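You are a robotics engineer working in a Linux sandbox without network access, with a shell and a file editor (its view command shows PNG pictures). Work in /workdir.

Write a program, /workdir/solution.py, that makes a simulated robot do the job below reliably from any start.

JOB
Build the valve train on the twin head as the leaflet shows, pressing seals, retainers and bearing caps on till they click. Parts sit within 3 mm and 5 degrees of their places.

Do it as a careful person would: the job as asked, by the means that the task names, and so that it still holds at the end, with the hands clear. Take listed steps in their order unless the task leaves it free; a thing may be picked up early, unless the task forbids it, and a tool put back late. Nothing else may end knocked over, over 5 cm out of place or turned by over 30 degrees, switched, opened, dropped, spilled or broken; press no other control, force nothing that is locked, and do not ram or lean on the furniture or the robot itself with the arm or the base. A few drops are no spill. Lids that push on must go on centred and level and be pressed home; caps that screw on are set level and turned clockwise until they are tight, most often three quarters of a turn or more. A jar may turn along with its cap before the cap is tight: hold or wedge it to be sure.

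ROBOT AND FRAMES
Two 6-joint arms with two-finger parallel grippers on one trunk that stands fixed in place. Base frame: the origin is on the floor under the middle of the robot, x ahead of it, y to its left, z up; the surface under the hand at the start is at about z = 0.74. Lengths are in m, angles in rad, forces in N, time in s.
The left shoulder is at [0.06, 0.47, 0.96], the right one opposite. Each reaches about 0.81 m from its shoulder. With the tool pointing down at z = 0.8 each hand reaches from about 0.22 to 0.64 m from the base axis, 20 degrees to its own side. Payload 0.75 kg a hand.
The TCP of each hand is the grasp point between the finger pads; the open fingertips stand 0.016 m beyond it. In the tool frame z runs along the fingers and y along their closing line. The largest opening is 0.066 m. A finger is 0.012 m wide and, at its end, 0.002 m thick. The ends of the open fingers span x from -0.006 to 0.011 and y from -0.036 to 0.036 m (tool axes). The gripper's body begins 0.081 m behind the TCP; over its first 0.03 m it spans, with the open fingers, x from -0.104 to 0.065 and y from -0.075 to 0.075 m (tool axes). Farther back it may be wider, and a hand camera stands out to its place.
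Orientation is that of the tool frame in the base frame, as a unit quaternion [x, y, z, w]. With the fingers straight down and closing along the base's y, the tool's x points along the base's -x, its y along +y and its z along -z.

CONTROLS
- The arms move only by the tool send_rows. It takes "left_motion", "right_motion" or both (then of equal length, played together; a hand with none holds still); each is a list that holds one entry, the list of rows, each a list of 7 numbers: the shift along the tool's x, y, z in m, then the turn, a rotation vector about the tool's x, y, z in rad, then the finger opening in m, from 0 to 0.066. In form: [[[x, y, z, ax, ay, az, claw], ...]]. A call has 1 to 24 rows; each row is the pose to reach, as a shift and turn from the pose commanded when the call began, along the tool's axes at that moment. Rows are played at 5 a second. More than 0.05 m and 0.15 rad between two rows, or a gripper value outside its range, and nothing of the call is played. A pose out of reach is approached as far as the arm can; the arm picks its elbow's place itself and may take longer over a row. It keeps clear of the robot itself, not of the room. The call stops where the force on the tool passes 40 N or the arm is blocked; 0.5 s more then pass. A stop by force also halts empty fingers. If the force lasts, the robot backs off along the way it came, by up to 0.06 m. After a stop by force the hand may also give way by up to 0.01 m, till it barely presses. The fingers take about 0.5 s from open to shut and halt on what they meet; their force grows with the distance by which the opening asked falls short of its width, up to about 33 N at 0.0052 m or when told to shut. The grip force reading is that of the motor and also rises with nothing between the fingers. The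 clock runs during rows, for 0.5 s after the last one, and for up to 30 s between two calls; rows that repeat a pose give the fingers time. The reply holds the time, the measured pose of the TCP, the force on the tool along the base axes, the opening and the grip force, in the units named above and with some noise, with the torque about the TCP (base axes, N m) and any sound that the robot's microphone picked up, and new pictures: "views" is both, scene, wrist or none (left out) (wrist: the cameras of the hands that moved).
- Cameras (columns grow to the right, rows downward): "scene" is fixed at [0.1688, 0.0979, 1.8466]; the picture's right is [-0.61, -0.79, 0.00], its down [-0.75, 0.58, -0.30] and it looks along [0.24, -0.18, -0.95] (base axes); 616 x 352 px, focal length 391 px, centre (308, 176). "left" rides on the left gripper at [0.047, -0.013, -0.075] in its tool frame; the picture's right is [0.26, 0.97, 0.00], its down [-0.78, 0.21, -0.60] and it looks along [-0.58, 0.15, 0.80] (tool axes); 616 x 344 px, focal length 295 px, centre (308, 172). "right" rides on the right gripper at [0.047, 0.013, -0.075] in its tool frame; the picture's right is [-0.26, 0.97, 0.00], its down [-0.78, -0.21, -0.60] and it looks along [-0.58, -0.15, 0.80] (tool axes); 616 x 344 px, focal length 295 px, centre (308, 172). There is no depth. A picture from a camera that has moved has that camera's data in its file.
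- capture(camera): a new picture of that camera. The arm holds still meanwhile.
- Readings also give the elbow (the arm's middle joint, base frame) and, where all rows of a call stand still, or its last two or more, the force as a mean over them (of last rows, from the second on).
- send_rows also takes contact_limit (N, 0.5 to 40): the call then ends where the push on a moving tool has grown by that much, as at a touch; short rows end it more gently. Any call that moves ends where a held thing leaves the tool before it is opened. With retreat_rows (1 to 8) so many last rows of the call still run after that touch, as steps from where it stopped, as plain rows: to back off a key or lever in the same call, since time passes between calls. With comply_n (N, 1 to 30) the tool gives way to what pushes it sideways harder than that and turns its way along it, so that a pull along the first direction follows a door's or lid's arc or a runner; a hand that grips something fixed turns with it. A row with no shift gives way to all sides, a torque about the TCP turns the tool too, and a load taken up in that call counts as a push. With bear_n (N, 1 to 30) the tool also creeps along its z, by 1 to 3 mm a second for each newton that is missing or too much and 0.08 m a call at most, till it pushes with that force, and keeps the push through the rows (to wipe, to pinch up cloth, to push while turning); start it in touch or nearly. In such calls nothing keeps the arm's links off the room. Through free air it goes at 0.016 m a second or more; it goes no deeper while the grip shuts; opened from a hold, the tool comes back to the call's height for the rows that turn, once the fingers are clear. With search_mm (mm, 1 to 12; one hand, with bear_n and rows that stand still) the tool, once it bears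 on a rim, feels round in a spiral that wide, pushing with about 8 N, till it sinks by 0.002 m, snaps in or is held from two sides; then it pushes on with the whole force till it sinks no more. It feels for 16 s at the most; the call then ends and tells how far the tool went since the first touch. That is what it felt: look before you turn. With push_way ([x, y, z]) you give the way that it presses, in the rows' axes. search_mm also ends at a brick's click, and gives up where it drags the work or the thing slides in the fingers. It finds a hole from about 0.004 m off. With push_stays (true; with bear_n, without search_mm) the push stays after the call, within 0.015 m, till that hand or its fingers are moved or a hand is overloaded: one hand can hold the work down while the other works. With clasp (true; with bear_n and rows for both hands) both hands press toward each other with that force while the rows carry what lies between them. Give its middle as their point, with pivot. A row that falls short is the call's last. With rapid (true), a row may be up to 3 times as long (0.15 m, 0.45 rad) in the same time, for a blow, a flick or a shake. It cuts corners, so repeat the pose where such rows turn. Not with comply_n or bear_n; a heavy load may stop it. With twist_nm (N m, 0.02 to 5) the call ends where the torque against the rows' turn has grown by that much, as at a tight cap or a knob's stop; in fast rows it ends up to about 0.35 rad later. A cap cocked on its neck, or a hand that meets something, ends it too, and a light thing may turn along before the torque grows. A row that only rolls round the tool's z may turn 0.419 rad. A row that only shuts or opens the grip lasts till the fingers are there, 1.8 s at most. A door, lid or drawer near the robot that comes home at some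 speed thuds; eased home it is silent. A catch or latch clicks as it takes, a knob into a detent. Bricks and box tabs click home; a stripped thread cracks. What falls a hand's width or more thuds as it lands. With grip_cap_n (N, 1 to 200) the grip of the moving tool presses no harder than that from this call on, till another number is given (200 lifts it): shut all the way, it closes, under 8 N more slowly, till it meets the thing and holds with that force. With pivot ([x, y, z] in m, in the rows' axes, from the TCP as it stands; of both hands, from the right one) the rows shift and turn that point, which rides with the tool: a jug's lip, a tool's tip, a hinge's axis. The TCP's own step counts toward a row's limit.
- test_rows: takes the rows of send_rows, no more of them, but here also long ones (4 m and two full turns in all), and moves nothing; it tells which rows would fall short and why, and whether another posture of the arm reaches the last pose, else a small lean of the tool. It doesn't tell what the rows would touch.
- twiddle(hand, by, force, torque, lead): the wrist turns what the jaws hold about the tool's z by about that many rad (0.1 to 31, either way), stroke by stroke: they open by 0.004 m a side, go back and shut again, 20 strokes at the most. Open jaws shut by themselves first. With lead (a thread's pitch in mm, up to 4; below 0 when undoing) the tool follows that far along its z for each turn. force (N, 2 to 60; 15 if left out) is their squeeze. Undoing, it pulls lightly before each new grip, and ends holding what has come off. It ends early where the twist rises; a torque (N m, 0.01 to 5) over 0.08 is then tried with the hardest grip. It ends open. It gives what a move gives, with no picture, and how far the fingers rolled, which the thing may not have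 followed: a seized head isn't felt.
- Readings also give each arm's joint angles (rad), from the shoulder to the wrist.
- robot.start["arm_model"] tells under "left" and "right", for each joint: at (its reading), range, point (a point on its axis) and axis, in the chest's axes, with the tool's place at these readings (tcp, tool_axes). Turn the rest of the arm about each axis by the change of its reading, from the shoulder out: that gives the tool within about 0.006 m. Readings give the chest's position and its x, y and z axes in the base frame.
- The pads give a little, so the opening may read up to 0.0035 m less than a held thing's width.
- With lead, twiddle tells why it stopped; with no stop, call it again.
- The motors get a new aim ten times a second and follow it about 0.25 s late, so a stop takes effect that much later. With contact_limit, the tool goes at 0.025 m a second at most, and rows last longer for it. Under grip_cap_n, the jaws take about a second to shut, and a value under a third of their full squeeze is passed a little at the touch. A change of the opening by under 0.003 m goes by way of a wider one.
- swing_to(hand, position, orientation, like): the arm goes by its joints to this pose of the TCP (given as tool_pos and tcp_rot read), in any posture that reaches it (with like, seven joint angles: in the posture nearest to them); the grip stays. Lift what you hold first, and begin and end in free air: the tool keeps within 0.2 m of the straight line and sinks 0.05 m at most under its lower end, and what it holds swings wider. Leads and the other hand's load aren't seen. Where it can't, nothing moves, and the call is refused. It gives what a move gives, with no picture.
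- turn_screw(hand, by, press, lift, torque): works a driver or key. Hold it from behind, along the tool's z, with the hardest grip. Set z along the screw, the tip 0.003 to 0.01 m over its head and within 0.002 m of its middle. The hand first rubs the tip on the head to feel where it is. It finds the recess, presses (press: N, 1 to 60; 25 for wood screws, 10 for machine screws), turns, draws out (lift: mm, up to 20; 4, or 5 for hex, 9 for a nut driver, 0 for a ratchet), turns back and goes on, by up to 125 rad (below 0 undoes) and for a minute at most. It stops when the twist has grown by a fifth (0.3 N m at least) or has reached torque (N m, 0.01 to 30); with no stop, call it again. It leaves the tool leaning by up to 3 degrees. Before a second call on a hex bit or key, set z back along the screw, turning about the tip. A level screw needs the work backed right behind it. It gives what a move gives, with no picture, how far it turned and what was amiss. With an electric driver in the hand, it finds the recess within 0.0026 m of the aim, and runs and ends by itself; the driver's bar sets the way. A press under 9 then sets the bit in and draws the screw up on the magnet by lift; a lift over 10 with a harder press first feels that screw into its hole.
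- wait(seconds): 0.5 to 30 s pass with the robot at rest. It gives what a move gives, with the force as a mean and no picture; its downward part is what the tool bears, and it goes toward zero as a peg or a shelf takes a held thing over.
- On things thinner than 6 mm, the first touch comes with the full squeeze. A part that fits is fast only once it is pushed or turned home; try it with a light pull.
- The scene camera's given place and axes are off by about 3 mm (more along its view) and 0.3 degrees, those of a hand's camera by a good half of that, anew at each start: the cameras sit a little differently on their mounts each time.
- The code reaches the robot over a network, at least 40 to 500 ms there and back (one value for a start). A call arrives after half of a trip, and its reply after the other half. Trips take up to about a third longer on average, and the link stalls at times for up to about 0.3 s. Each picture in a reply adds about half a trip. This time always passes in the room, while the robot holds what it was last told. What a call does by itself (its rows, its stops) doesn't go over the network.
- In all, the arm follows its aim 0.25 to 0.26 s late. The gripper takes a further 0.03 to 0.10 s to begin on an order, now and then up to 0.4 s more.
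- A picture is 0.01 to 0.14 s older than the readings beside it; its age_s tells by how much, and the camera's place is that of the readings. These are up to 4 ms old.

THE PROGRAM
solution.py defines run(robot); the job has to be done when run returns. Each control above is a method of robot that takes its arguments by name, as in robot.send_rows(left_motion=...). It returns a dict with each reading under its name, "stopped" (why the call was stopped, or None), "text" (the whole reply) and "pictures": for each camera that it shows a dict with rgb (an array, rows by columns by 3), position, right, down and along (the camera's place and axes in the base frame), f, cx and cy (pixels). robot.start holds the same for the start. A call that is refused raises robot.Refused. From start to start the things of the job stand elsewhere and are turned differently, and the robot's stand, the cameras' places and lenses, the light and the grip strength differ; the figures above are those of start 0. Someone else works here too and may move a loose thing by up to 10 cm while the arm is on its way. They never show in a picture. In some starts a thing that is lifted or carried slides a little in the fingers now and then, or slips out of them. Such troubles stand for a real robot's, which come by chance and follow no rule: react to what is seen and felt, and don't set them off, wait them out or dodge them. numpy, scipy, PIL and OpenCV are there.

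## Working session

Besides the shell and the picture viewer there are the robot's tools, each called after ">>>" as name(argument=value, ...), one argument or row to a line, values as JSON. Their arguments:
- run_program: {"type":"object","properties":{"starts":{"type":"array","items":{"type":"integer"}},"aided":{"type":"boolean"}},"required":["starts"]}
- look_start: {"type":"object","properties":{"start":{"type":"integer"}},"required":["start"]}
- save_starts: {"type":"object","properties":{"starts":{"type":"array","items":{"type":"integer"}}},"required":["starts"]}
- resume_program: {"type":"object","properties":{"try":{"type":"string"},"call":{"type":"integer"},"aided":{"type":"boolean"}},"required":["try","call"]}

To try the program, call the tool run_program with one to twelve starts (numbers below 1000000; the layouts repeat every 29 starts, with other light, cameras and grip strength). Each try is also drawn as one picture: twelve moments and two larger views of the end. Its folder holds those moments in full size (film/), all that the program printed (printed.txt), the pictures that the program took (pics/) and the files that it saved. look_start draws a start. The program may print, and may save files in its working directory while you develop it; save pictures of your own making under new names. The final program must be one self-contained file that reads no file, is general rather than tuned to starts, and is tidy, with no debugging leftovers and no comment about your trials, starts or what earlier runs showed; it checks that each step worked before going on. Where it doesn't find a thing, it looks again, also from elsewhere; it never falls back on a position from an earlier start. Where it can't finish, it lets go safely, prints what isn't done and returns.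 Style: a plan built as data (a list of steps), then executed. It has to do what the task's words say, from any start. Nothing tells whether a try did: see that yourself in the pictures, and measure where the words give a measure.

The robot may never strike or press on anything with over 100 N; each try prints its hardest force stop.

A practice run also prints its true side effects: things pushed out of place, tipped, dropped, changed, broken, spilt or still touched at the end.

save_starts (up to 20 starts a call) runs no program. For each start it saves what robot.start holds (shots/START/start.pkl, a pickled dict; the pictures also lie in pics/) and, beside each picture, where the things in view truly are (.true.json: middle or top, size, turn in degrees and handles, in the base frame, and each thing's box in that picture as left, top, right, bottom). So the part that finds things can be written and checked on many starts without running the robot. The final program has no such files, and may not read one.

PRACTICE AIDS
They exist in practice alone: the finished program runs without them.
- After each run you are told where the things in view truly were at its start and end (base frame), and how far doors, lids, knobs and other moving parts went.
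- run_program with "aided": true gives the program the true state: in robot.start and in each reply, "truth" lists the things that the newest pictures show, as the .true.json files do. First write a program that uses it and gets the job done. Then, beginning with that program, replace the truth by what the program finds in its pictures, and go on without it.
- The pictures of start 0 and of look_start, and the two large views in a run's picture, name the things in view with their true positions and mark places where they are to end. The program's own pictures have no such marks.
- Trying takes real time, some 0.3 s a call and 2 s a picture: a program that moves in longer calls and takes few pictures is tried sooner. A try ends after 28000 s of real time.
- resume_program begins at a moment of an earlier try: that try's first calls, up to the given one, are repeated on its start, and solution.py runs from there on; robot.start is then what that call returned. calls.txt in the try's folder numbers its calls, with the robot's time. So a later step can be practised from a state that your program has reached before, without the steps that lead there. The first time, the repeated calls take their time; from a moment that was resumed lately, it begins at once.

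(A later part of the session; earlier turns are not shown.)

View /workdir/v/a.png

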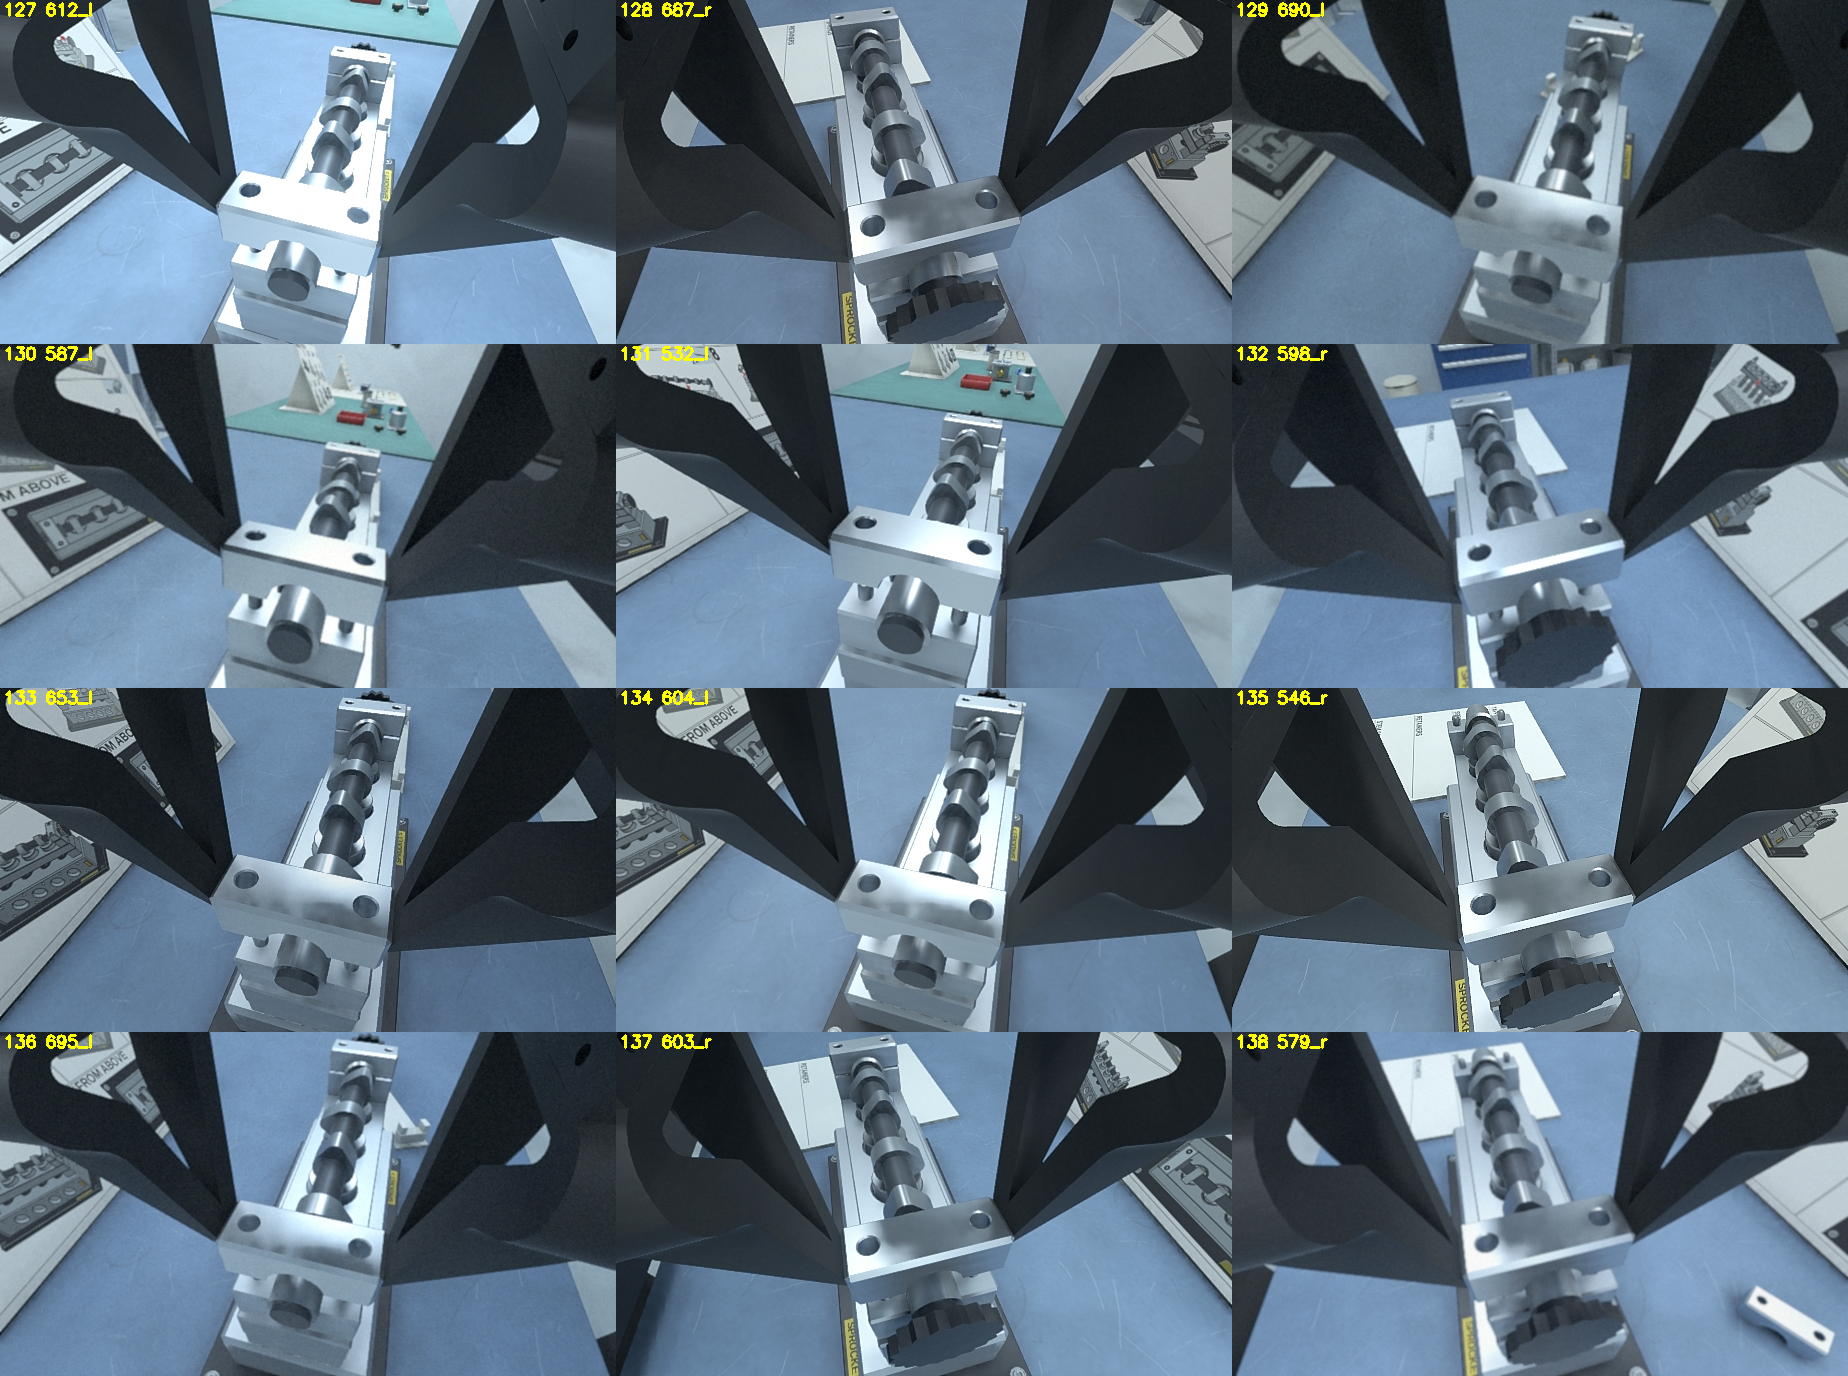

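>>> run_program(
  starts=[139,140,141,142,143,144,145,146,147,148,149,150],
  aided=false,
)

```text
start 139: the program ran to its end; ended at 974 s after 598 calls; force stops 0; side effects: none; picture: runs/028_start139/film.png
truly, at the start (base frame, m): blue valve spring middle [0.53, 0.103, 0.758], turned 35.0 degrees; bucket tappet middle [0.404, 0.224, 0.758], turned 34.0 degrees; blue valve spring middle [0.554, 0.203, 0.764], turned 148.0 degrees; bucket tappet middle [0.645, -0.086, 0.752], turned 78.0 degrees; blue valve spring middle [0.321, 0.4, 0.752], turned -2.0 degrees; bucket tappet middle [0.589, 0.054, 0.752], turned 124.0 degrees; blue valve spring middle [0.468, 0.114, 0.752], turned 178.0 degrees; bucket tappet middle [0.318, 0.021, 0.752], turned 88.0 degrees; cam housing middle [0.345, -0.396, 0.764], turned -80.0 degrees; camshaft middle [0.526, -0.338, 0.756], turned 103.0 degrees; stem seal middle [0.359, 0.191, 0.752], turned 131.0 degrees; spring retainer middle [0.338, 0.094, 0.745], turned -123.0 degrees; stem seal middle [0.486, 0.25, 0.752], turned -28.0 degrees; spring retainer middle [0.363, 0.387, 0.75], turned 170.0 degrees; spring retainer middle [0.709, 0.299, 0.745], turned -18.0 degrees; stem seal middle [0.377, -0.147, 0.746], turned 13.0 degrees
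truly, at the end (base frame, m): bucket tappet middle [0.475, -0.071, 0.839], turned 94.0 degrees; bucket tappet middle [0.475, -0.029, 0.838], turned 107.0 degrees; bucket tappet middle [0.475, -0.113, 0.838], turned 87.0 degrees; cam housing middle [0.475, -0.05, 0.846], turned 90.0 degrees; camshaft middle [0.475, -0.054, 0.863], turned -90.0 degrees; bearing cap middle [0.475, 0.048, 0.872], turned 90.0 degrees; bearing cap middle [0.475, -0.148, 0.872], turned -90.0 degrees; camshaft rest middle [0.445, -0.35, 0.755], turned -90.0 degrees; kitting board middle [0.448, 0.262, 0.743], turned -87.0 degrees
Done: press the four stem seals on, green side up, till they click
Done: set the four valve springs over the stems
Done: press the four spring retainers on till they click
Done: set the cam housing on its dowels
Done: put the four tappets in, closed side up
Done: lay the camshaft in, its sprocket at the label's end
Done: press the two bearing caps on till they click

start 140: the program ran to its end; ended at 859 s after 513 calls; force stops 0; side effects: none; picture: runs/028_start140/film.png
truly, at the start (base frame, m): blue valve spring middle [0.236, 0.127, 0.758], turned 141.0 degrees; bucket tappet middle [0.434, 0.346, 0.758], turned -132.0 degrees; blue valve spring middle [0.284, 0.053, 0.758], turned 121.0 degrees; bucket tappet middle [0.624, 0.386, 0.752], turned 151.0 degrees; blue valve spring middle [0.592, 0.091, 0.758], turned 142.0 degrees; bucket tappet middle [0.568, -0.017, 0.752], turned -58.0 degrees; blue valve spring middle [0.439, 0.405, 0.764], turned -61.0 degrees; bucket tappet middle [0.535, 0.061, 0.752], turned 77.0 degrees; cam housing middle [0.281, -0.376, 0.764], turned 66.0 degrees; camshaft middle [0.575, -0.313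, 0.756], turned 88.0 degrees; stem seal middle [0.444, 0.513, 0.746], turned -85.0 degrees; spring retainer middle [0.483, 0.203, 0.751], turned 163.0 degrees; stem seal middle [0.294, 0.458, 0.746], turned -109.0 degrees; spring retainer middle [0.326, 0.216, 0.751], turned -94.0 degrees; stem seal middle [0.435, 0.295, 0.752], turned -179.0 degrees; spring retainer middle [0.234, -0.075, 0.745], turned 146.0 degrees
truly, at the end (base frame, m): bucket tappet middle [0.425, 0.021, 0.839], turned 105.0 degrees; bucket tappet middle [0.425, -0.063, 0.838], turned -13.0 degrees; bucket tappet middle [0.425, -0.021, 0.838], turned 77.0 degrees; cam housing middle [0.425, 0.0, 0.846], turned -90.0 degrees; camshaft middle [0.425, -0.006, 0.863], turned -90.0 degrees; bearing cap middle [0.425, 0.098, 0.872], turned 90.0 degrees; bearing cap middle [0.425, -0.098, 0.872], turned -90.0 degrees; camshaft rest middle [0.395, -0.3, 0.755], turned -90.0 degrees; kitting board middle [0.395, 0.3, 0.743], turned -90.0 degrees
Done: press the four stem seals on, green side up, till they click
Done: set the four valve springs over the stems
Done: press the four spring retainers on till they click
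Done: set the cam housing on its dowels
Done: put the four tappets in, closed side up
Done: lay the camshaft in, its sprocket at the label's end
Done: press the two bearing caps on till they click

start 141: the program ran to its end; ended at 1208 s after 580 calls; force stops 0; side effects: none; picture: runs/028_start141/film.png
truly, at the start (base frame, m): blue valve spring middle [0.48, 0.158, 0.764], turned 31.0 degrees; bucket tappet middle [0.476, 0.108, 0.758], turned 156.0 degrees; blue valve spring middle [0.683, 0.124, 0.758], turned -33.0 degrees; bucket tappet middle [0.358, -0.119, 0.752], turned 29.0 degrees; blue valve spring middle [0.57, -0.143, 0.758], turned 0.0 degrees; bucket tappet middle [0.602, -0.019, 0.752], turned 92.0 degrees; blue valve spring middle [0.278, 0.091, 0.758], turned -139.0 degrees; bucket tappet middle [0.639, 0.058, 0.752], turned -106.0 degrees; cam housing middle [0.358, -0.388, 0.764], turned 80.0 degrees; camshaft middle [0.558, -0.319, 0.756], turned 87.0 degrees; stem seal middle [0.429, 0.443, 0.746], turned 166.0 degrees; spring retainer middle [0.382, -0.036, 0.745], turned 149.0 degrees; stem seal middle [0.336, -0.034, 0.746], turned -143.0 degrees; spring retainer middle [0.368, 0.236, 0.751], turned -84.0 degrees; stem seal middle [0.44, 0.162, 0.752], turned 110.0 degrees; spring retainer middle [0.293, -0.067, 0.745], turned 48.0 degrees
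truly, at the end (base frame, m): blue valve spring middle [0.475, -0.163, 0.82], turned -77.0 degrees; bucket tappet middle [0.475, -0.163, 0.838], turned -119.0 degrees; cam housing middle [0.475, -0.1, 0.846], turned 90.0 degrees; camshaft middle [0.475, -0.106, 0.863], turned -90.0 degrees; stem seal middle [0.475, -0.163, 0.812], turned 64.0 degrees; bearing cap middle [0.475, -0.002, 0.872], turned 91.0 degrees; camshaft rest middle [0.445, -0.4, 0.755], turned -90.0 degrees; kitting board middle [0.445, 0.2, 0.743], turned -90.0 degrees
stem seal: it has gone from under the fingers
Done: press the four stem seals on, green side up, till they click
Done: set the four valve springs over the stems
Done: press the four spring retainers on till they click
Done: set the cam housing on its dowels
Done: put the four tappets in, closed side up
Done: lay the camshaft in, its sprocket at the label's end
Done: press the two bearing caps on till they click

start 142: the program ran to its end; ended at 891 s after 526 calls; force stops 0; side effects: none; picture: runs/028_start142/film.png
truly, at the start (base frame, m): bucket tappet middle [0.479, 0.246, 0.758], turned 93.0 degrees; blue valve spring middle [0.313, 0.151, 0.764], turned -163.0 degrees; bucket tappet middle [0.538, 0.231, 0.756], turned -120.0 degrees; blue valve spring middle [0.583, -0.116, 0.758], turned 170.0 degrees; bucket tappet middle [0.377, 0.174, 0.758], turned -91.0 degrees; blue valve spring middle [0.316, -0.095, 0.758], turned -49.0 degrees; bucket tappet middle [0.57, -0.013, 0.752], turned -97.0 degrees; cam housing middle [0.292, -0.38, 0.764], turned 70.0 degrees; camshaft middle [0.445, -0.422, 0.77], turned -80.0 degrees; spring retainer middle [0.613, 0.161, 0.745], turned 96.0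 degrees; stem seal middle [0.541, 0.327, 0.746], turned 90.0 degrees; spring retainer middle [0.371, 0.307, 0.751], turned -91.0 degrees; stem seal middle [0.562, 0.062, 0.746], turned -72.0 degrees; stem seal middle [0.404, 0.113, 0.752], turned 89.0 degrees; bearing cap middle [0.521, -0.301, 0.749], turned 16.0 degrees; bearing cap middle [0.545, -0.19, 0.749], turned -132.0 degrees
truly, at the end (base frame, m): bucket tappet middle [0.425, -0.037, 0.838], turned 3.0 degrees; bucket tappet middle [0.425, -0.121, 0.838], turned -166.0 degrees; bucket tappet middle [0.425, -0.079, 0.838], turned 164.0 degrees; bucket tappet middle [0.425, -0.163, 0.838], turned -54.0 degrees; cam housing middle [0.425, -0.1, 0.846], turned -90.0 degrees; camshaft middle [0.425, -0.105, 0.863], turned -90.0 degrees; bearing cap middle [0.425, -0.002, 0.872], turned 90.0 degrees; bearing cap middle [0.425, -0.198, 0.872], turned -90.0 degrees; camshaft rest middle [0.441, -0.418, 0.755], turned -80.0 degrees; kitting board middle [0.395, 0.2, 0.743], turned -90.0 degrees
Done: press the four stem seals on, green side up, till they click
Done: set the four valve springs over the stems
Done: press the four spring retainers on till they click
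Done: set the cam housing on its dowels
Done: put the four tappets in, closed side up
Done: lay the camshaft in, its sprocket at the label's end
Done: press the two bearing caps on till they click

start 143: the program ran to its end; ended at 988 s after 601 calls; force stops 0; side effects: none; picture: runs/028_start143/film.png
truly, at the start (base frame, m): blue valve spring middle [0.314, 0.082, 0.758], turned 176.0 degrees; bucket tappet middle [0.607, 0.029, 0.752], turned 113.0 degrees; blue valve spring middle [0.47, 0.352, 0.764], turned -69.0 degrees; bucket tappet middle [0.566, 0.322, 0.758], turned -160.0 degrees; blue valve spring middle [0.698, 0.284, 0.758], turned 46.0 degrees; bucket tappet middle [0.314, 0.014, 0.752], turned 142.0 degrees; blue valve spring middle [0.403, 0.447, 0.758], turned 132.0 degrees; bucket tappet middle [0.588, -0.054, 0.752], turned 151.0 degrees; cam housing middle [0.332, -0.158, 0.764], turned -81.0 degrees; camshaft middle [0.48, -0.36, 0.77], turned -99.0 degrees; stem seal middle [0.621, 0.082, 0.746], turned 80.0 degrees; spring retainer middle [0.663, 0.39, 0.745], turned -174.0 degrees; stem seal middle [0.336, 0.387, 0.747], turned 177.0 degrees; spring retainer middle [0.367, 0.031, 0.745], turned -13.0 degrees; stem seal middle [0.451, 0.129, 0.752], turned -178.0 degrees; spring retainer middle [0.361, 0.155, 0.751], turned 55.0 degrees
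truly, at the end (base frame, m): bucket tappet middle [0.475, -0.029, 0.838], turned -163.0 degrees; bucket tappet middle [0.475, -0.113, 0.838], turned 142.0 degrees; bucket tappet middle [0.475, -0.071, 0.838], turned 166.0 degrees; cam housing middle [0.475, -0.05, 0.846], turned -90.0 degrees; camshaft middle [0.475, -0.056, 0.863], turned -90.0 degrees; bearing cap middle [0.475, 0.048, 0.872], turned -90.0 degrees; bearing cap middle [0.475, -0.148, 0.872], turned -89.0 degrees; camshaft rest middle [0.479, -0.355, 0.755], turned -99.0 degrees; kitting board middle [0.445, 0.25, 0.743], turned -90.0 degrees
Done: press the four stem seals on, green side up, till they click
valve spring: it has shifted too far in the fingers
valve spring: it has shifted too far in the fingers
Done: set the four valve springs over the stems
Done: press the four spring retainers on till they click
Done: set the cam housing on its dowels
Done: put the four tappets in, closed side up
Done: lay the camshaft in, its sprocket at the label's end
Done: press the two bearing caps on till they click

start 144: the program ran to its end; ended at 1004 s after 528 calls; force stops 0; side effects: none; picture: runs/028_start144/film.png
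truly, at the start (base frame, m): blue valve spring middle [0.452, 0.401, 0.752], turned 3.0 degrees; bucket tappet middle [0.609, 0.047, 0.752], turned 6.0 degrees; blue valve spring middle [0.526, 0.155, 0.764], turned -24.0 degrees; bucket tappet middle [0.575, -0.025, 0.752], turned 88.0 degrees; blue valve spring middle [0.532, 0.371, 0.764], turned 0.0 degrees; bucket tappet middle [0.638, 0.411, 0.752], turned -25.0 degrees; blue valve spring middle [0.322, -0.064, 0.758], turned -40.0 degrees; bucket tappet middle [0.638, -0.074, 0.752], turned 59.0 degrees; cam housing middle [0.322, -0.299, 0.764], turned -97.0 degrees; camshaft middle [0.438, -0.386, 0.77], turned -86.0 degrees; stem seal middle [0.645, 0.285, 0.746], turned -168.0 degrees; spring retainer middle [0.648, 0.223, 0.745], turned -2.0 degrees; stem seal middle [0.319, 0.196, 0.752], turned 155.0 degrees; spring retainer middle [0.278, 0.072, 0.745], turned 147.0 degrees; stem seal middle [0.391, -0.095, 0.746], turned 178.0 degrees; spring retainer middle [0.564, 0.269, 0.751], turned 130.0 degrees
truly, at the end (base frame, m): bucket tappet middle [0.475, -0.071, 0.838], turned 7.0 degrees; bucket tappet middle [0.475, -0.113, 0.838], turned 138.0 degrees; bucket tappet middle [0.475, -0.029, 0.838], turned 75.0 degrees; cam housing middle [0.475, -0.05, 0.846], turned -90.0 degrees; camshaft middle [0.475, -0.056, 0.863], turned -90.0 degrees; bearing cap middle [0.475, 0.048, 0.872], turned 90.0 degrees; bearing cap middle [0.475, -0.148, 0.872], turned -90.0 degrees; camshaft rest middle [0.434, -0.382, 0.755], turned -86.0 degrees; kitting board middle [0.445, 0.25, 0.743], turned -90.0 degrees
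Done: press the four stem seals on, green side up, till they click
Done: set the four valve springs over the stems
Done: press the four spring retainers on till they click
Done: set the cam housing on its dowels
Done: put the four tappets in, closed side up
Done: lay the camshaft in, its sprocket at the label's end
Done: press the two bearing caps on till they click

start 145: the program ran to its end; ended at 888 s after 533 calls; force stops 0; side effects: none; picture: runs/028_start145/film.png
truly, at the start (base frame, m): blue valve spring middle [0.502, 0.292, 0.764], turned 38.0 degrees; bucket tappet middle [0.292, 0.2, 0.752], turned 151.0 degrees; bucket tappet middle [0.331, 0.024, 0.752], turned -180.0 degrees; blue valve spring middle [0.569, 0.278, 0.764], turned 83.0 degrees; bucket tappet middle [0.4, 0.413, 0.752], turned -102.0 degrees; blue valve spring middle [0.359, 0.2, 0.764], turned -88.0 degrees; bucket tappet middle [0.439, 0.313, 0.758], turned -170.0 degrees; cam housing middle [0.339, -0.334, 0.764], turned -91.0 degrees; camshaft middle [0.445, -0.361, 0.77], turned -102.0 degrees; spring retainer middle [0.371, 0.081, 0.745], turned -160.0 degrees; stem seal middle [0.618, 0.249, 0.746], turned 96.0 degrees; spring retainer middle [0.584, -0.082, 0.745], turned 162.0 degrees; spring retainer middle [0.381, 0.313, 0.751], turned -76.0 degrees; spring retainer middle [0.354, -0.028, 0.745], turned 148.0 degrees; bearing cap middle [0.628, -0.156, 0.749], turned 144.0 degrees; bearing cap middle [0.546, -0.337, 0.749], turned 162.0 degrees
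truly, at the end (base frame, m): bucket tappet middle [0.475, -0.029, 0.838], turned 61.0 degrees; bucket tappet middle [0.475, -0.113, 0.838], turned -179.0 degrees; bucket tappet middle [0.475, -0.071, 0.838], turned 85.0 degrees; cam housing middle [0.475, -0.05, 0.846], turned 90.0 degrees; camshaft middle [0.475, -0.054, 0.863], turned -90.0 degrees; bearing cap middle [0.475, 0.048, 0.872], turned 90.0 degrees; bearing cap middle [0.475, -0.148, 0.872], turned -90.0 degrees; camshaft rest middle [0.444, -0.356, 0.755], turned -102.0 degrees; kitting board middle [0.445, 0.25, 0.743], turned -90.0 degrees
stem seal: it has shifted too far in the fingers
Done: press the four stem seals on, green side up, till they click
Done: set the four valve springs over the stems
Done: press the four spring retainers on till they click
Done: set the cam housing on its dowels
Done: put the four tappets in, closed side up
Done: lay the camshaft in, its sprocket at the label's end
Done: press the two bearing caps on till they click

start 146: the program ran to its end; ended at 1370 s after 691 calls; force stops 0; side effects: none; picture: runs/028_start146/film.png
truly, at the start (base frame, m): blue valve spring middle [0.555, 0.429, 0.758], turned -88.0 degrees; bucket tappet middle [0.536, 0.214, 0.757], turned -177.0 degrees; blue valve spring middle [0.274, 0.064, 0.758], turned 29.0 degrees; bucket tappet middle [0.586, 0.139, 0.752], turned 108.0 degrees; blue valve spring middle [0.357, 0.166, 0.764], turned 171.0 degrees; bucket tappet middle [0.279, 0.429, 0.752], turned 12.0 degrees; blue valve spring middle [0.358, 0.351, 0.764], turned 94.0 degrees; bucket tappet middle [0.429, 0.286, 0.758], turned -65.0 degrees; cam housing middle [0.273, -0.358, 0.764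], turned -96.0 degrees; camshaft middle [0.392, -0.387, 0.77], turned -74.0 degrees; spring retainer middle [0.653, 0.263, 0.745], turned 46.0 degrees; stem seal middle [0.33, 0.089, 0.746], turned -114.0 degrees; spring retainer middle [0.281, -0.002, 0.745], turned -85.0 degrees; spring retainer middle [0.495, 0.319, 0.751], turned -160.0 degrees; spring retainer middle [0.579, 0.249, 0.745], turned 158.0 degrees; bearing cap middle [0.543, -0.185, 0.749], turned -175.0 degrees
truly, at the end (base frame, m): blue valve spring middle [0.555, 0.429, 0.758], turned -88.0 degrees; bucket tappet middle [0.536, 0.214, 0.757], turned -177.0 degrees; blue valve spring middle [0.274, 0.064, 0.758], turned 29.0 degrees; bucket tappet middle [0.586, 0.139, 0.752], turned 108.0 degrees; blue valve spring middle [0.357, 0.166, 0.764], turned 171.0 degrees; bucket tappet middle [0.279, 0.429, 0.752], turned 12.0 degrees; blue valve spring middle [0.358, 0.351, 0.764], turned 94.0 degrees; bucket tappet middle [0.429, 0.286, 0.758], turned -65.0 degrees; cam housing middle [0.273, -0.358, 0.764], turned -96.0 degrees; camshaft middle [0.392, -0.387, 0.77], turned -74.0 degrees; stem seal middle [0.245, 0.185, 0.746], turned 16.0 degrees; spring retainer middle [0.653, 0.263, 0.745], turned 46.0 degrees; stem seal middle [0.425, -0.071, 0.812], turned -125.0 degrees; spring retainer middle [0.281, -0.002, 0.745], turned -85.0 degrees; stem seal middle [0.425, -0.113, 0.812], turned -68.0 degrees; spring retainer middle [0.495, 0.319, 0.751], turned -160.0 degrees
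stem seal: it has shifted too far in the fingers
stem seal: it has shifted too far in the fingers
stem seal: it has shifted too far in the fingers
stem seal: it has shifted too far in the fingers
stem seal: it has shifted too far in the fingers
stem seal: it has shifted too far in the fingers
stem seal: it has shifted too far in the fingers
stem seal: it has shifted too far in the fingers
stem seal: it has shifted too far in the fingers
stem seal: it has shifted too far in the fingers
stem seal: it has shifted too far in the fingers
stem seal: it has shifted too far in the fingers
stem seal: it has shifted too far in the fingers
stem seal: it has shifted too far in the fingers
stem seal: it has shifted too far in the fingers
stem seal: it has shifted too far in the fingers
stem seal: it has shifted too far in the fingers
stem seal: it has shifted too far in the fingers
stem seal: it has shifted too far in the fingers
stem seal: it has shifted too far in the fingers
stem seal: it has shifted too far in the fingers
stem seal: it has shifted too far in the fingers
stem seal: it has shifted too far in the fingers
stem seal: it has shifted too far in the fingers
stem seal: it has shifted too far in the fingers
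stem seal: it has shifted too far in the fingers
stem seal: it has shifted too far in the fingers
stem seal: it has shifted too far in the fingers
stem seal: it has shifted too far in the fingers
stem seal: it has shifted too far in the fingers
stem seal: it has shifted too far in the fingers
stem seal: it has shifted too far in the fingers
stem seal: it has shifted too far in the fingers
stem seal: it has shifted too far in the fingers
stem seal: it has shifted too far in the fingers
stem seal: it has shifted too far in the fingers
stem seal: it has shifted too far in the fingers
stem seal: it has shifted too far in the fingers
stem seal: it has shifted too far in the fingers
stem seal: it has shifted too far in the fingers
stem seal: it has shifted too far in the fingers
Giving up: 1 of 4 seats for a stem seal are still empty
Not done: press the four stem seals on, green side up, till they click
Not done: set the four valve springs over the stems
Not done: press the four spring retainers on till they click
Not done: set the cam housing on its dowels
Not done: put the four tappets in, closed side up
Not done: lay the camshaft in, its sprocket at the label's end
Not done: press the two bearing caps on till they click

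start 147: the program ran to its end; ended at 1115 s after 591 calls; force stops 0; side effects: none; picture: runs/028_start147/film.png
truly, at the start (base frame, m): blue valve spring middle [0.399, 0.291, 0.758], turned 61.0 degrees; bucket tappet middle [0.523, 0.276, 0.752], turned 168.0 degrees; blue valve spring middle [0.241, 0.193, 0.758], turned 121.0 degrees; bucket tappet middle [0.383, 0.096, 0.758], turned 107.0 degrees; blue valve spring middle [0.507, -0.23, 0.758], turned 135.0 degrees; bucket tappet middle [0.591, -0.191, 0.752], turned 148.0 degrees; blue valve spring middle [0.434, 0.087, 0.764], turned -156.0 degrees; bucket tappet middle [0.525, -0.091, 0.752], turned 141.0 degrees; cam housing middle [0.286, -0.262, 0.764], turned 104.0 degrees; camshaft middle [0.446, -0.504, 0.77], turned -112.0 degrees; stem seal middle [0.282, 0.142, 0.752], turned 16.0 degrees; spring retainer middle [0.66, 0.174, 0.745], turned -124.0 degrees; spring retainer middle [0.273, -0.075, 0.745], turned -84.0 degrees; spring retainer middle [0.635, 0.072, 0.745], turned -58.0 degrees; stem seal middle [0.31, 0.085, 0.752], turned 98.0 degrees; spring retainer middle [0.597, -0.05, 0.745], turned -127.0 degrees
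truly, at the end (base frame, m): bucket tappet middle [0.426, -0.263, 0.838], turned 114.0 degrees; blue valve spring middle [0.425, -0.221, 0.82], turned -95.0 degrees; bucket tappet middle [0.425, -0.179, 0.838], turned 92.0 degrees; blue valve spring middle [0.425, -0.263, 0.82], turned 134.0 degrees; bucket tappet middle [0.425, -0.137, 0.838], turned 179.0 degrees; blue valve spring middle [0.425, -0.137, 0.82], turned -145.0 degrees; bucket tappet middle [0.425, -0.221, 0.838], turned -159.0 degrees; cam housing middle [0.425, -0.2, 0.846], turned -90.0 degrees; camshaft middle [0.425, -0.205, 0.863], turned -90.0 degrees; stem seal middle [0.425, -0.137, 0.812], turned 1.0 degrees; stem seal middle [0.425, -0.263, 0.812], turned 167.0 degrees; stem seal middle [0.425, -0.221, 0.812], turned 65.0 degrees; bearing cap middle [0.425, -0.102, 0.872], turned 90.0 degrees; bearing cap middle [0.425, -0.298, 0.872], turned 90.0 degrees; camshaft rest middle [0.447, -0.499, 0.755], turned -112.0 degrees
Done: press the four stem seals on, green side up, till they click
Done: set the four valve springs over the stems
Done: press the four spring retainers on till they click
Done: set the cam housing on its dowels
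Done: put the four tappets in, closed side up
Done: lay the camshaft in, its sprocket at the label's end
Done: press the two bearing caps on till they click

start 148: the program ran to its end; ended at 1018 s after 537 calls; force stops 0; side effects: none; picture: runs/028_start148/film.png
truly, at the start (base frame, m): blue valve spring middle [0.473, 0.223, 0.764], turned 143.0 degrees; bucket tappet middle [0.434, 0.165, 0.758], turned -93.0 degrees; blue valve spring middle [0.584, 0.009, 0.758], turned 168.0 degrees; bucket tappet middle [0.293, 0.198, 0.755], turned 121.0 degrees; blue valve spring middle [0.599, 0.457, 0.758], turned 43.0 degrees; bucket tappet middle [0.378, 0.325, 0.758], turned -32.0 degrees; blue valve spring middle [0.492, 0.454, 0.758], turned -86.0 degrees; bucket tappet middle [0.667, 0.155, 0.752], turned 102.0 degrees; cam housing middle [0.33, -0.31, 0.764], turned -89.0 degrees; stem seal middle [0.361, 0.062, 0.746], turned -14.0 degrees; spring retainer middle [0.354, 0.0, 0.745], turned 146.0 degrees; stem seal middle [0.549, 0.383, 0.746], turned -108.0 degrees; spring retainer middle [0.364, -0.072, 0.745], turned 133.0 degrees; stem seal middle [0.675, 0.362, 0.746], turned 41.0 degrees; spring retainer middle [0.668, 0.249, 0.745], turned -171.0 degrees; stem seal middle [0.305, -0.057, 0.746], turned -68.0 degrees
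truly, at the end (base frame, m): bucket tappet middle [0.475, -0.029, 0.838], turned -101.0 degrees; bucket tappet middle [0.475, -0.113, 0.838], turned -63.0 degrees; bucket tappet middle [0.475, -0.071, 0.838], turned 87.0 degrees; cam housing middle [0.475, -0.05, 0.846], turned -90.0 degrees; camshaft middle [0.475, -0.054, 0.863], turned -90.0 degrees; bearing cap middle [0.475, 0.048, 0.872], turned -90.0 degrees; bearing cap middle [0.475, -0.148, 0.872], turned 90.0 degrees; camshaft rest middle [0.432, -0.373, 0.755], turned -69.0 degrees; kitting board middle [0.442, 0.241, 0.743], turned -93.0 degrees
stem seal: it is not where it was seen
Done: press the four stem seals on, green side up, till they click
Done: set the four valve springs over the stems
Done: press the four spring retainers on till they click
Done: set the cam housing on its dowels
Done: put the four tappets in, closed side up
Done: lay the camshaft in, its sprocket at the label's end
Done: press the two bearing caps on till they click

start 149: the program ran to its end; ended at 969 s after 560 calls; force stops 0; side effects: none; picture: runs/028_start149/film.png
truly, at the start (base frame, m): blue valve spring middle [0.494, 0.413, 0.758], turned 32.0 degrees; bucket tappet middle [0.343, 0.331, 0.755], turned 93.0 degrees; blue valve spring middle [0.299, 0.282, 0.764], turned -50.0 degrees; bucket tappet middle [0.328, 0.026, 0.752], turned 169.0 degrees; blue valve spring middle [0.546, -0.071, 0.758], turned -9.0 degrees; bucket tappet middle [0.305, -0.079, 0.752], turned 107.0 degrees; blue valve spring middle [0.622, 0.126, 0.758], turned 28.0 degrees; bucket tappet middle [0.513, 0.069, 0.756], turned 58.0 degrees; cam housing middle [0.272, -0.434, 0.764], turned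 -90.0 degrees; camshaft middle [0.564, -0.291, 0.756], turned 91.0 degrees; stem seal middle [0.466, 0.162, 0.752], turned -166.0 degrees; spring retainer middle [0.427, 0.152, 0.751], turned 62.0 degrees; stem seal middle [0.516, 0.27, 0.752], turned -103.0 degrees; spring retainer middle [0.26, 0.175, 0.751], turned 30.0 degrees; stem seal middle [0.516, 0.174, 0.752], turned -96.0 degrees; spring retainer middle [0.254, -0.154, 0.745], turned -178.0 degrees
truly, at the end (base frame, m): bucket tappet middle [0.425, -0.037, 0.838], turned -86.0 degrees; bucket tappet middle [0.425, -0.163, 0.838], turned -159.0 degrees; bucket tappet middle [0.425, -0.121, 0.838], turned 93.0 degrees; bucket tappet middle [0.425, -0.079, 0.839], turned 58.0 degrees; cam housing middle [0.425, -0.1, 0.846], turned 90.0 degrees; camshaft middle [0.425, -0.106, 0.863], turned -90.0 degrees; bearing cap middle [0.425, -0.198, 0.872], turned -90.0 degrees; camshaft rest middle [0.395, -0.4, 0.755], turned -90.0 degrees; kitting board middle [0.385, 0.195, 0.743], turned -89.0 degrees
Done: press the four stem seals on, green side up, till they click
valve spring: it is not where it was seen
Done: set the four valve springs over the stems
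Done: press the four spring retainers on till they click
Done: set the cam housing on its dowels
Done: put the four tappets in, closed side up
Done: lay the camshaft in, its sprocket at the label's end
Done: press the two bearing caps on till they click

start 150: the program ran to its end; ended at 1156 s after 573 calls; force stops 0; side effects: none; picture: runs/028_start150/film.png
truly, at the start (base frame, m): blue valve spring middle [0.312, 0.27, 0.764], turned 42.0 degrees; bucket tappet middle [0.397, 0.166, 0.758], turned 4.0 degrees; blue valve spring middle [0.582, 0.014, 0.758], turned -9.0 degrees; bucket tappet middle [0.506, 0.004, 0.752], turned -53.0 degrees; blue valve spring middle [0.559, -0.131, 0.758], turned 117.0 degrees; bucket tappet middle [0.481, 0.131, 0.758], turned -153.0 degrees; blue valve spring middle [0.228, 0.148, 0.758], turned 169.0 degrees; bucket tappet middle [0.315, 0.004, 0.752], turned 162.0 degrees; cam housing middle [0.276, -0.408, 0.764], turned 74.0 degrees; camshaft middle [0.384, -0.429, 0.77], turned -87.0 degrees; stem seal middle [0.64, 0.232, 0.746], turned -47.0 degrees; spring retainer middle [0.385, 0.247, 0.751], turned -25.0 degrees; stem seal middle [0.547, -0.069, 0.746], turned -41.0 degrees; spring retainer middle [0.34, 0.068, 0.749], turned -107.0 degrees; stem seal middle [0.314, -0.159, 0.746], turned -14.0 degrees; spring retainer middle [0.253, 0.012, 0.745], turned 34.0 degrees
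truly, at the end (base frame, m): bucket tappet middle [0.425, -0.079, 0.838], turned -115.0 degrees; bucket tappet middle [0.425, -0.163, 0.838], turned -7.0 degrees; bucket tappet middle [0.425, -0.037, 0.838], turned 162.0 degrees; bucket tappet middle [0.425, -0.121, 0.839], turned 147.0 degrees; cam housing middle [0.425, -0.1, 0.846], turned -90.0 degrees; camshaft middle [0.425, -0.105, 0.863], turned -90.0 degrees; bearing cap middle [0.425, -0.002, 0.872], turned -90.0 degrees; bearing cap middle [0.425, -0.198, 0.872], turned 90.0 degrees; camshaft rest middle [0.381, -0.425, 0.755], turned -88.0 degrees; kitting board middle [0.395, 0.2, 0.743], turned -90.0 degrees
Done: press the four stem seals on, green side up, till they click
Done: set the four valve springs over the stems
spring retainer: the fingers did not close on it
Done: press the four spring retainers on till they click
Done: set the cam housing on its dowels
Done: put the four tappets in, closed side up
camshaft: it is not home in its seat
Done: lay the camshaft in, its sprocket at the label's end
Done: press the two bearing caps on till they click
```

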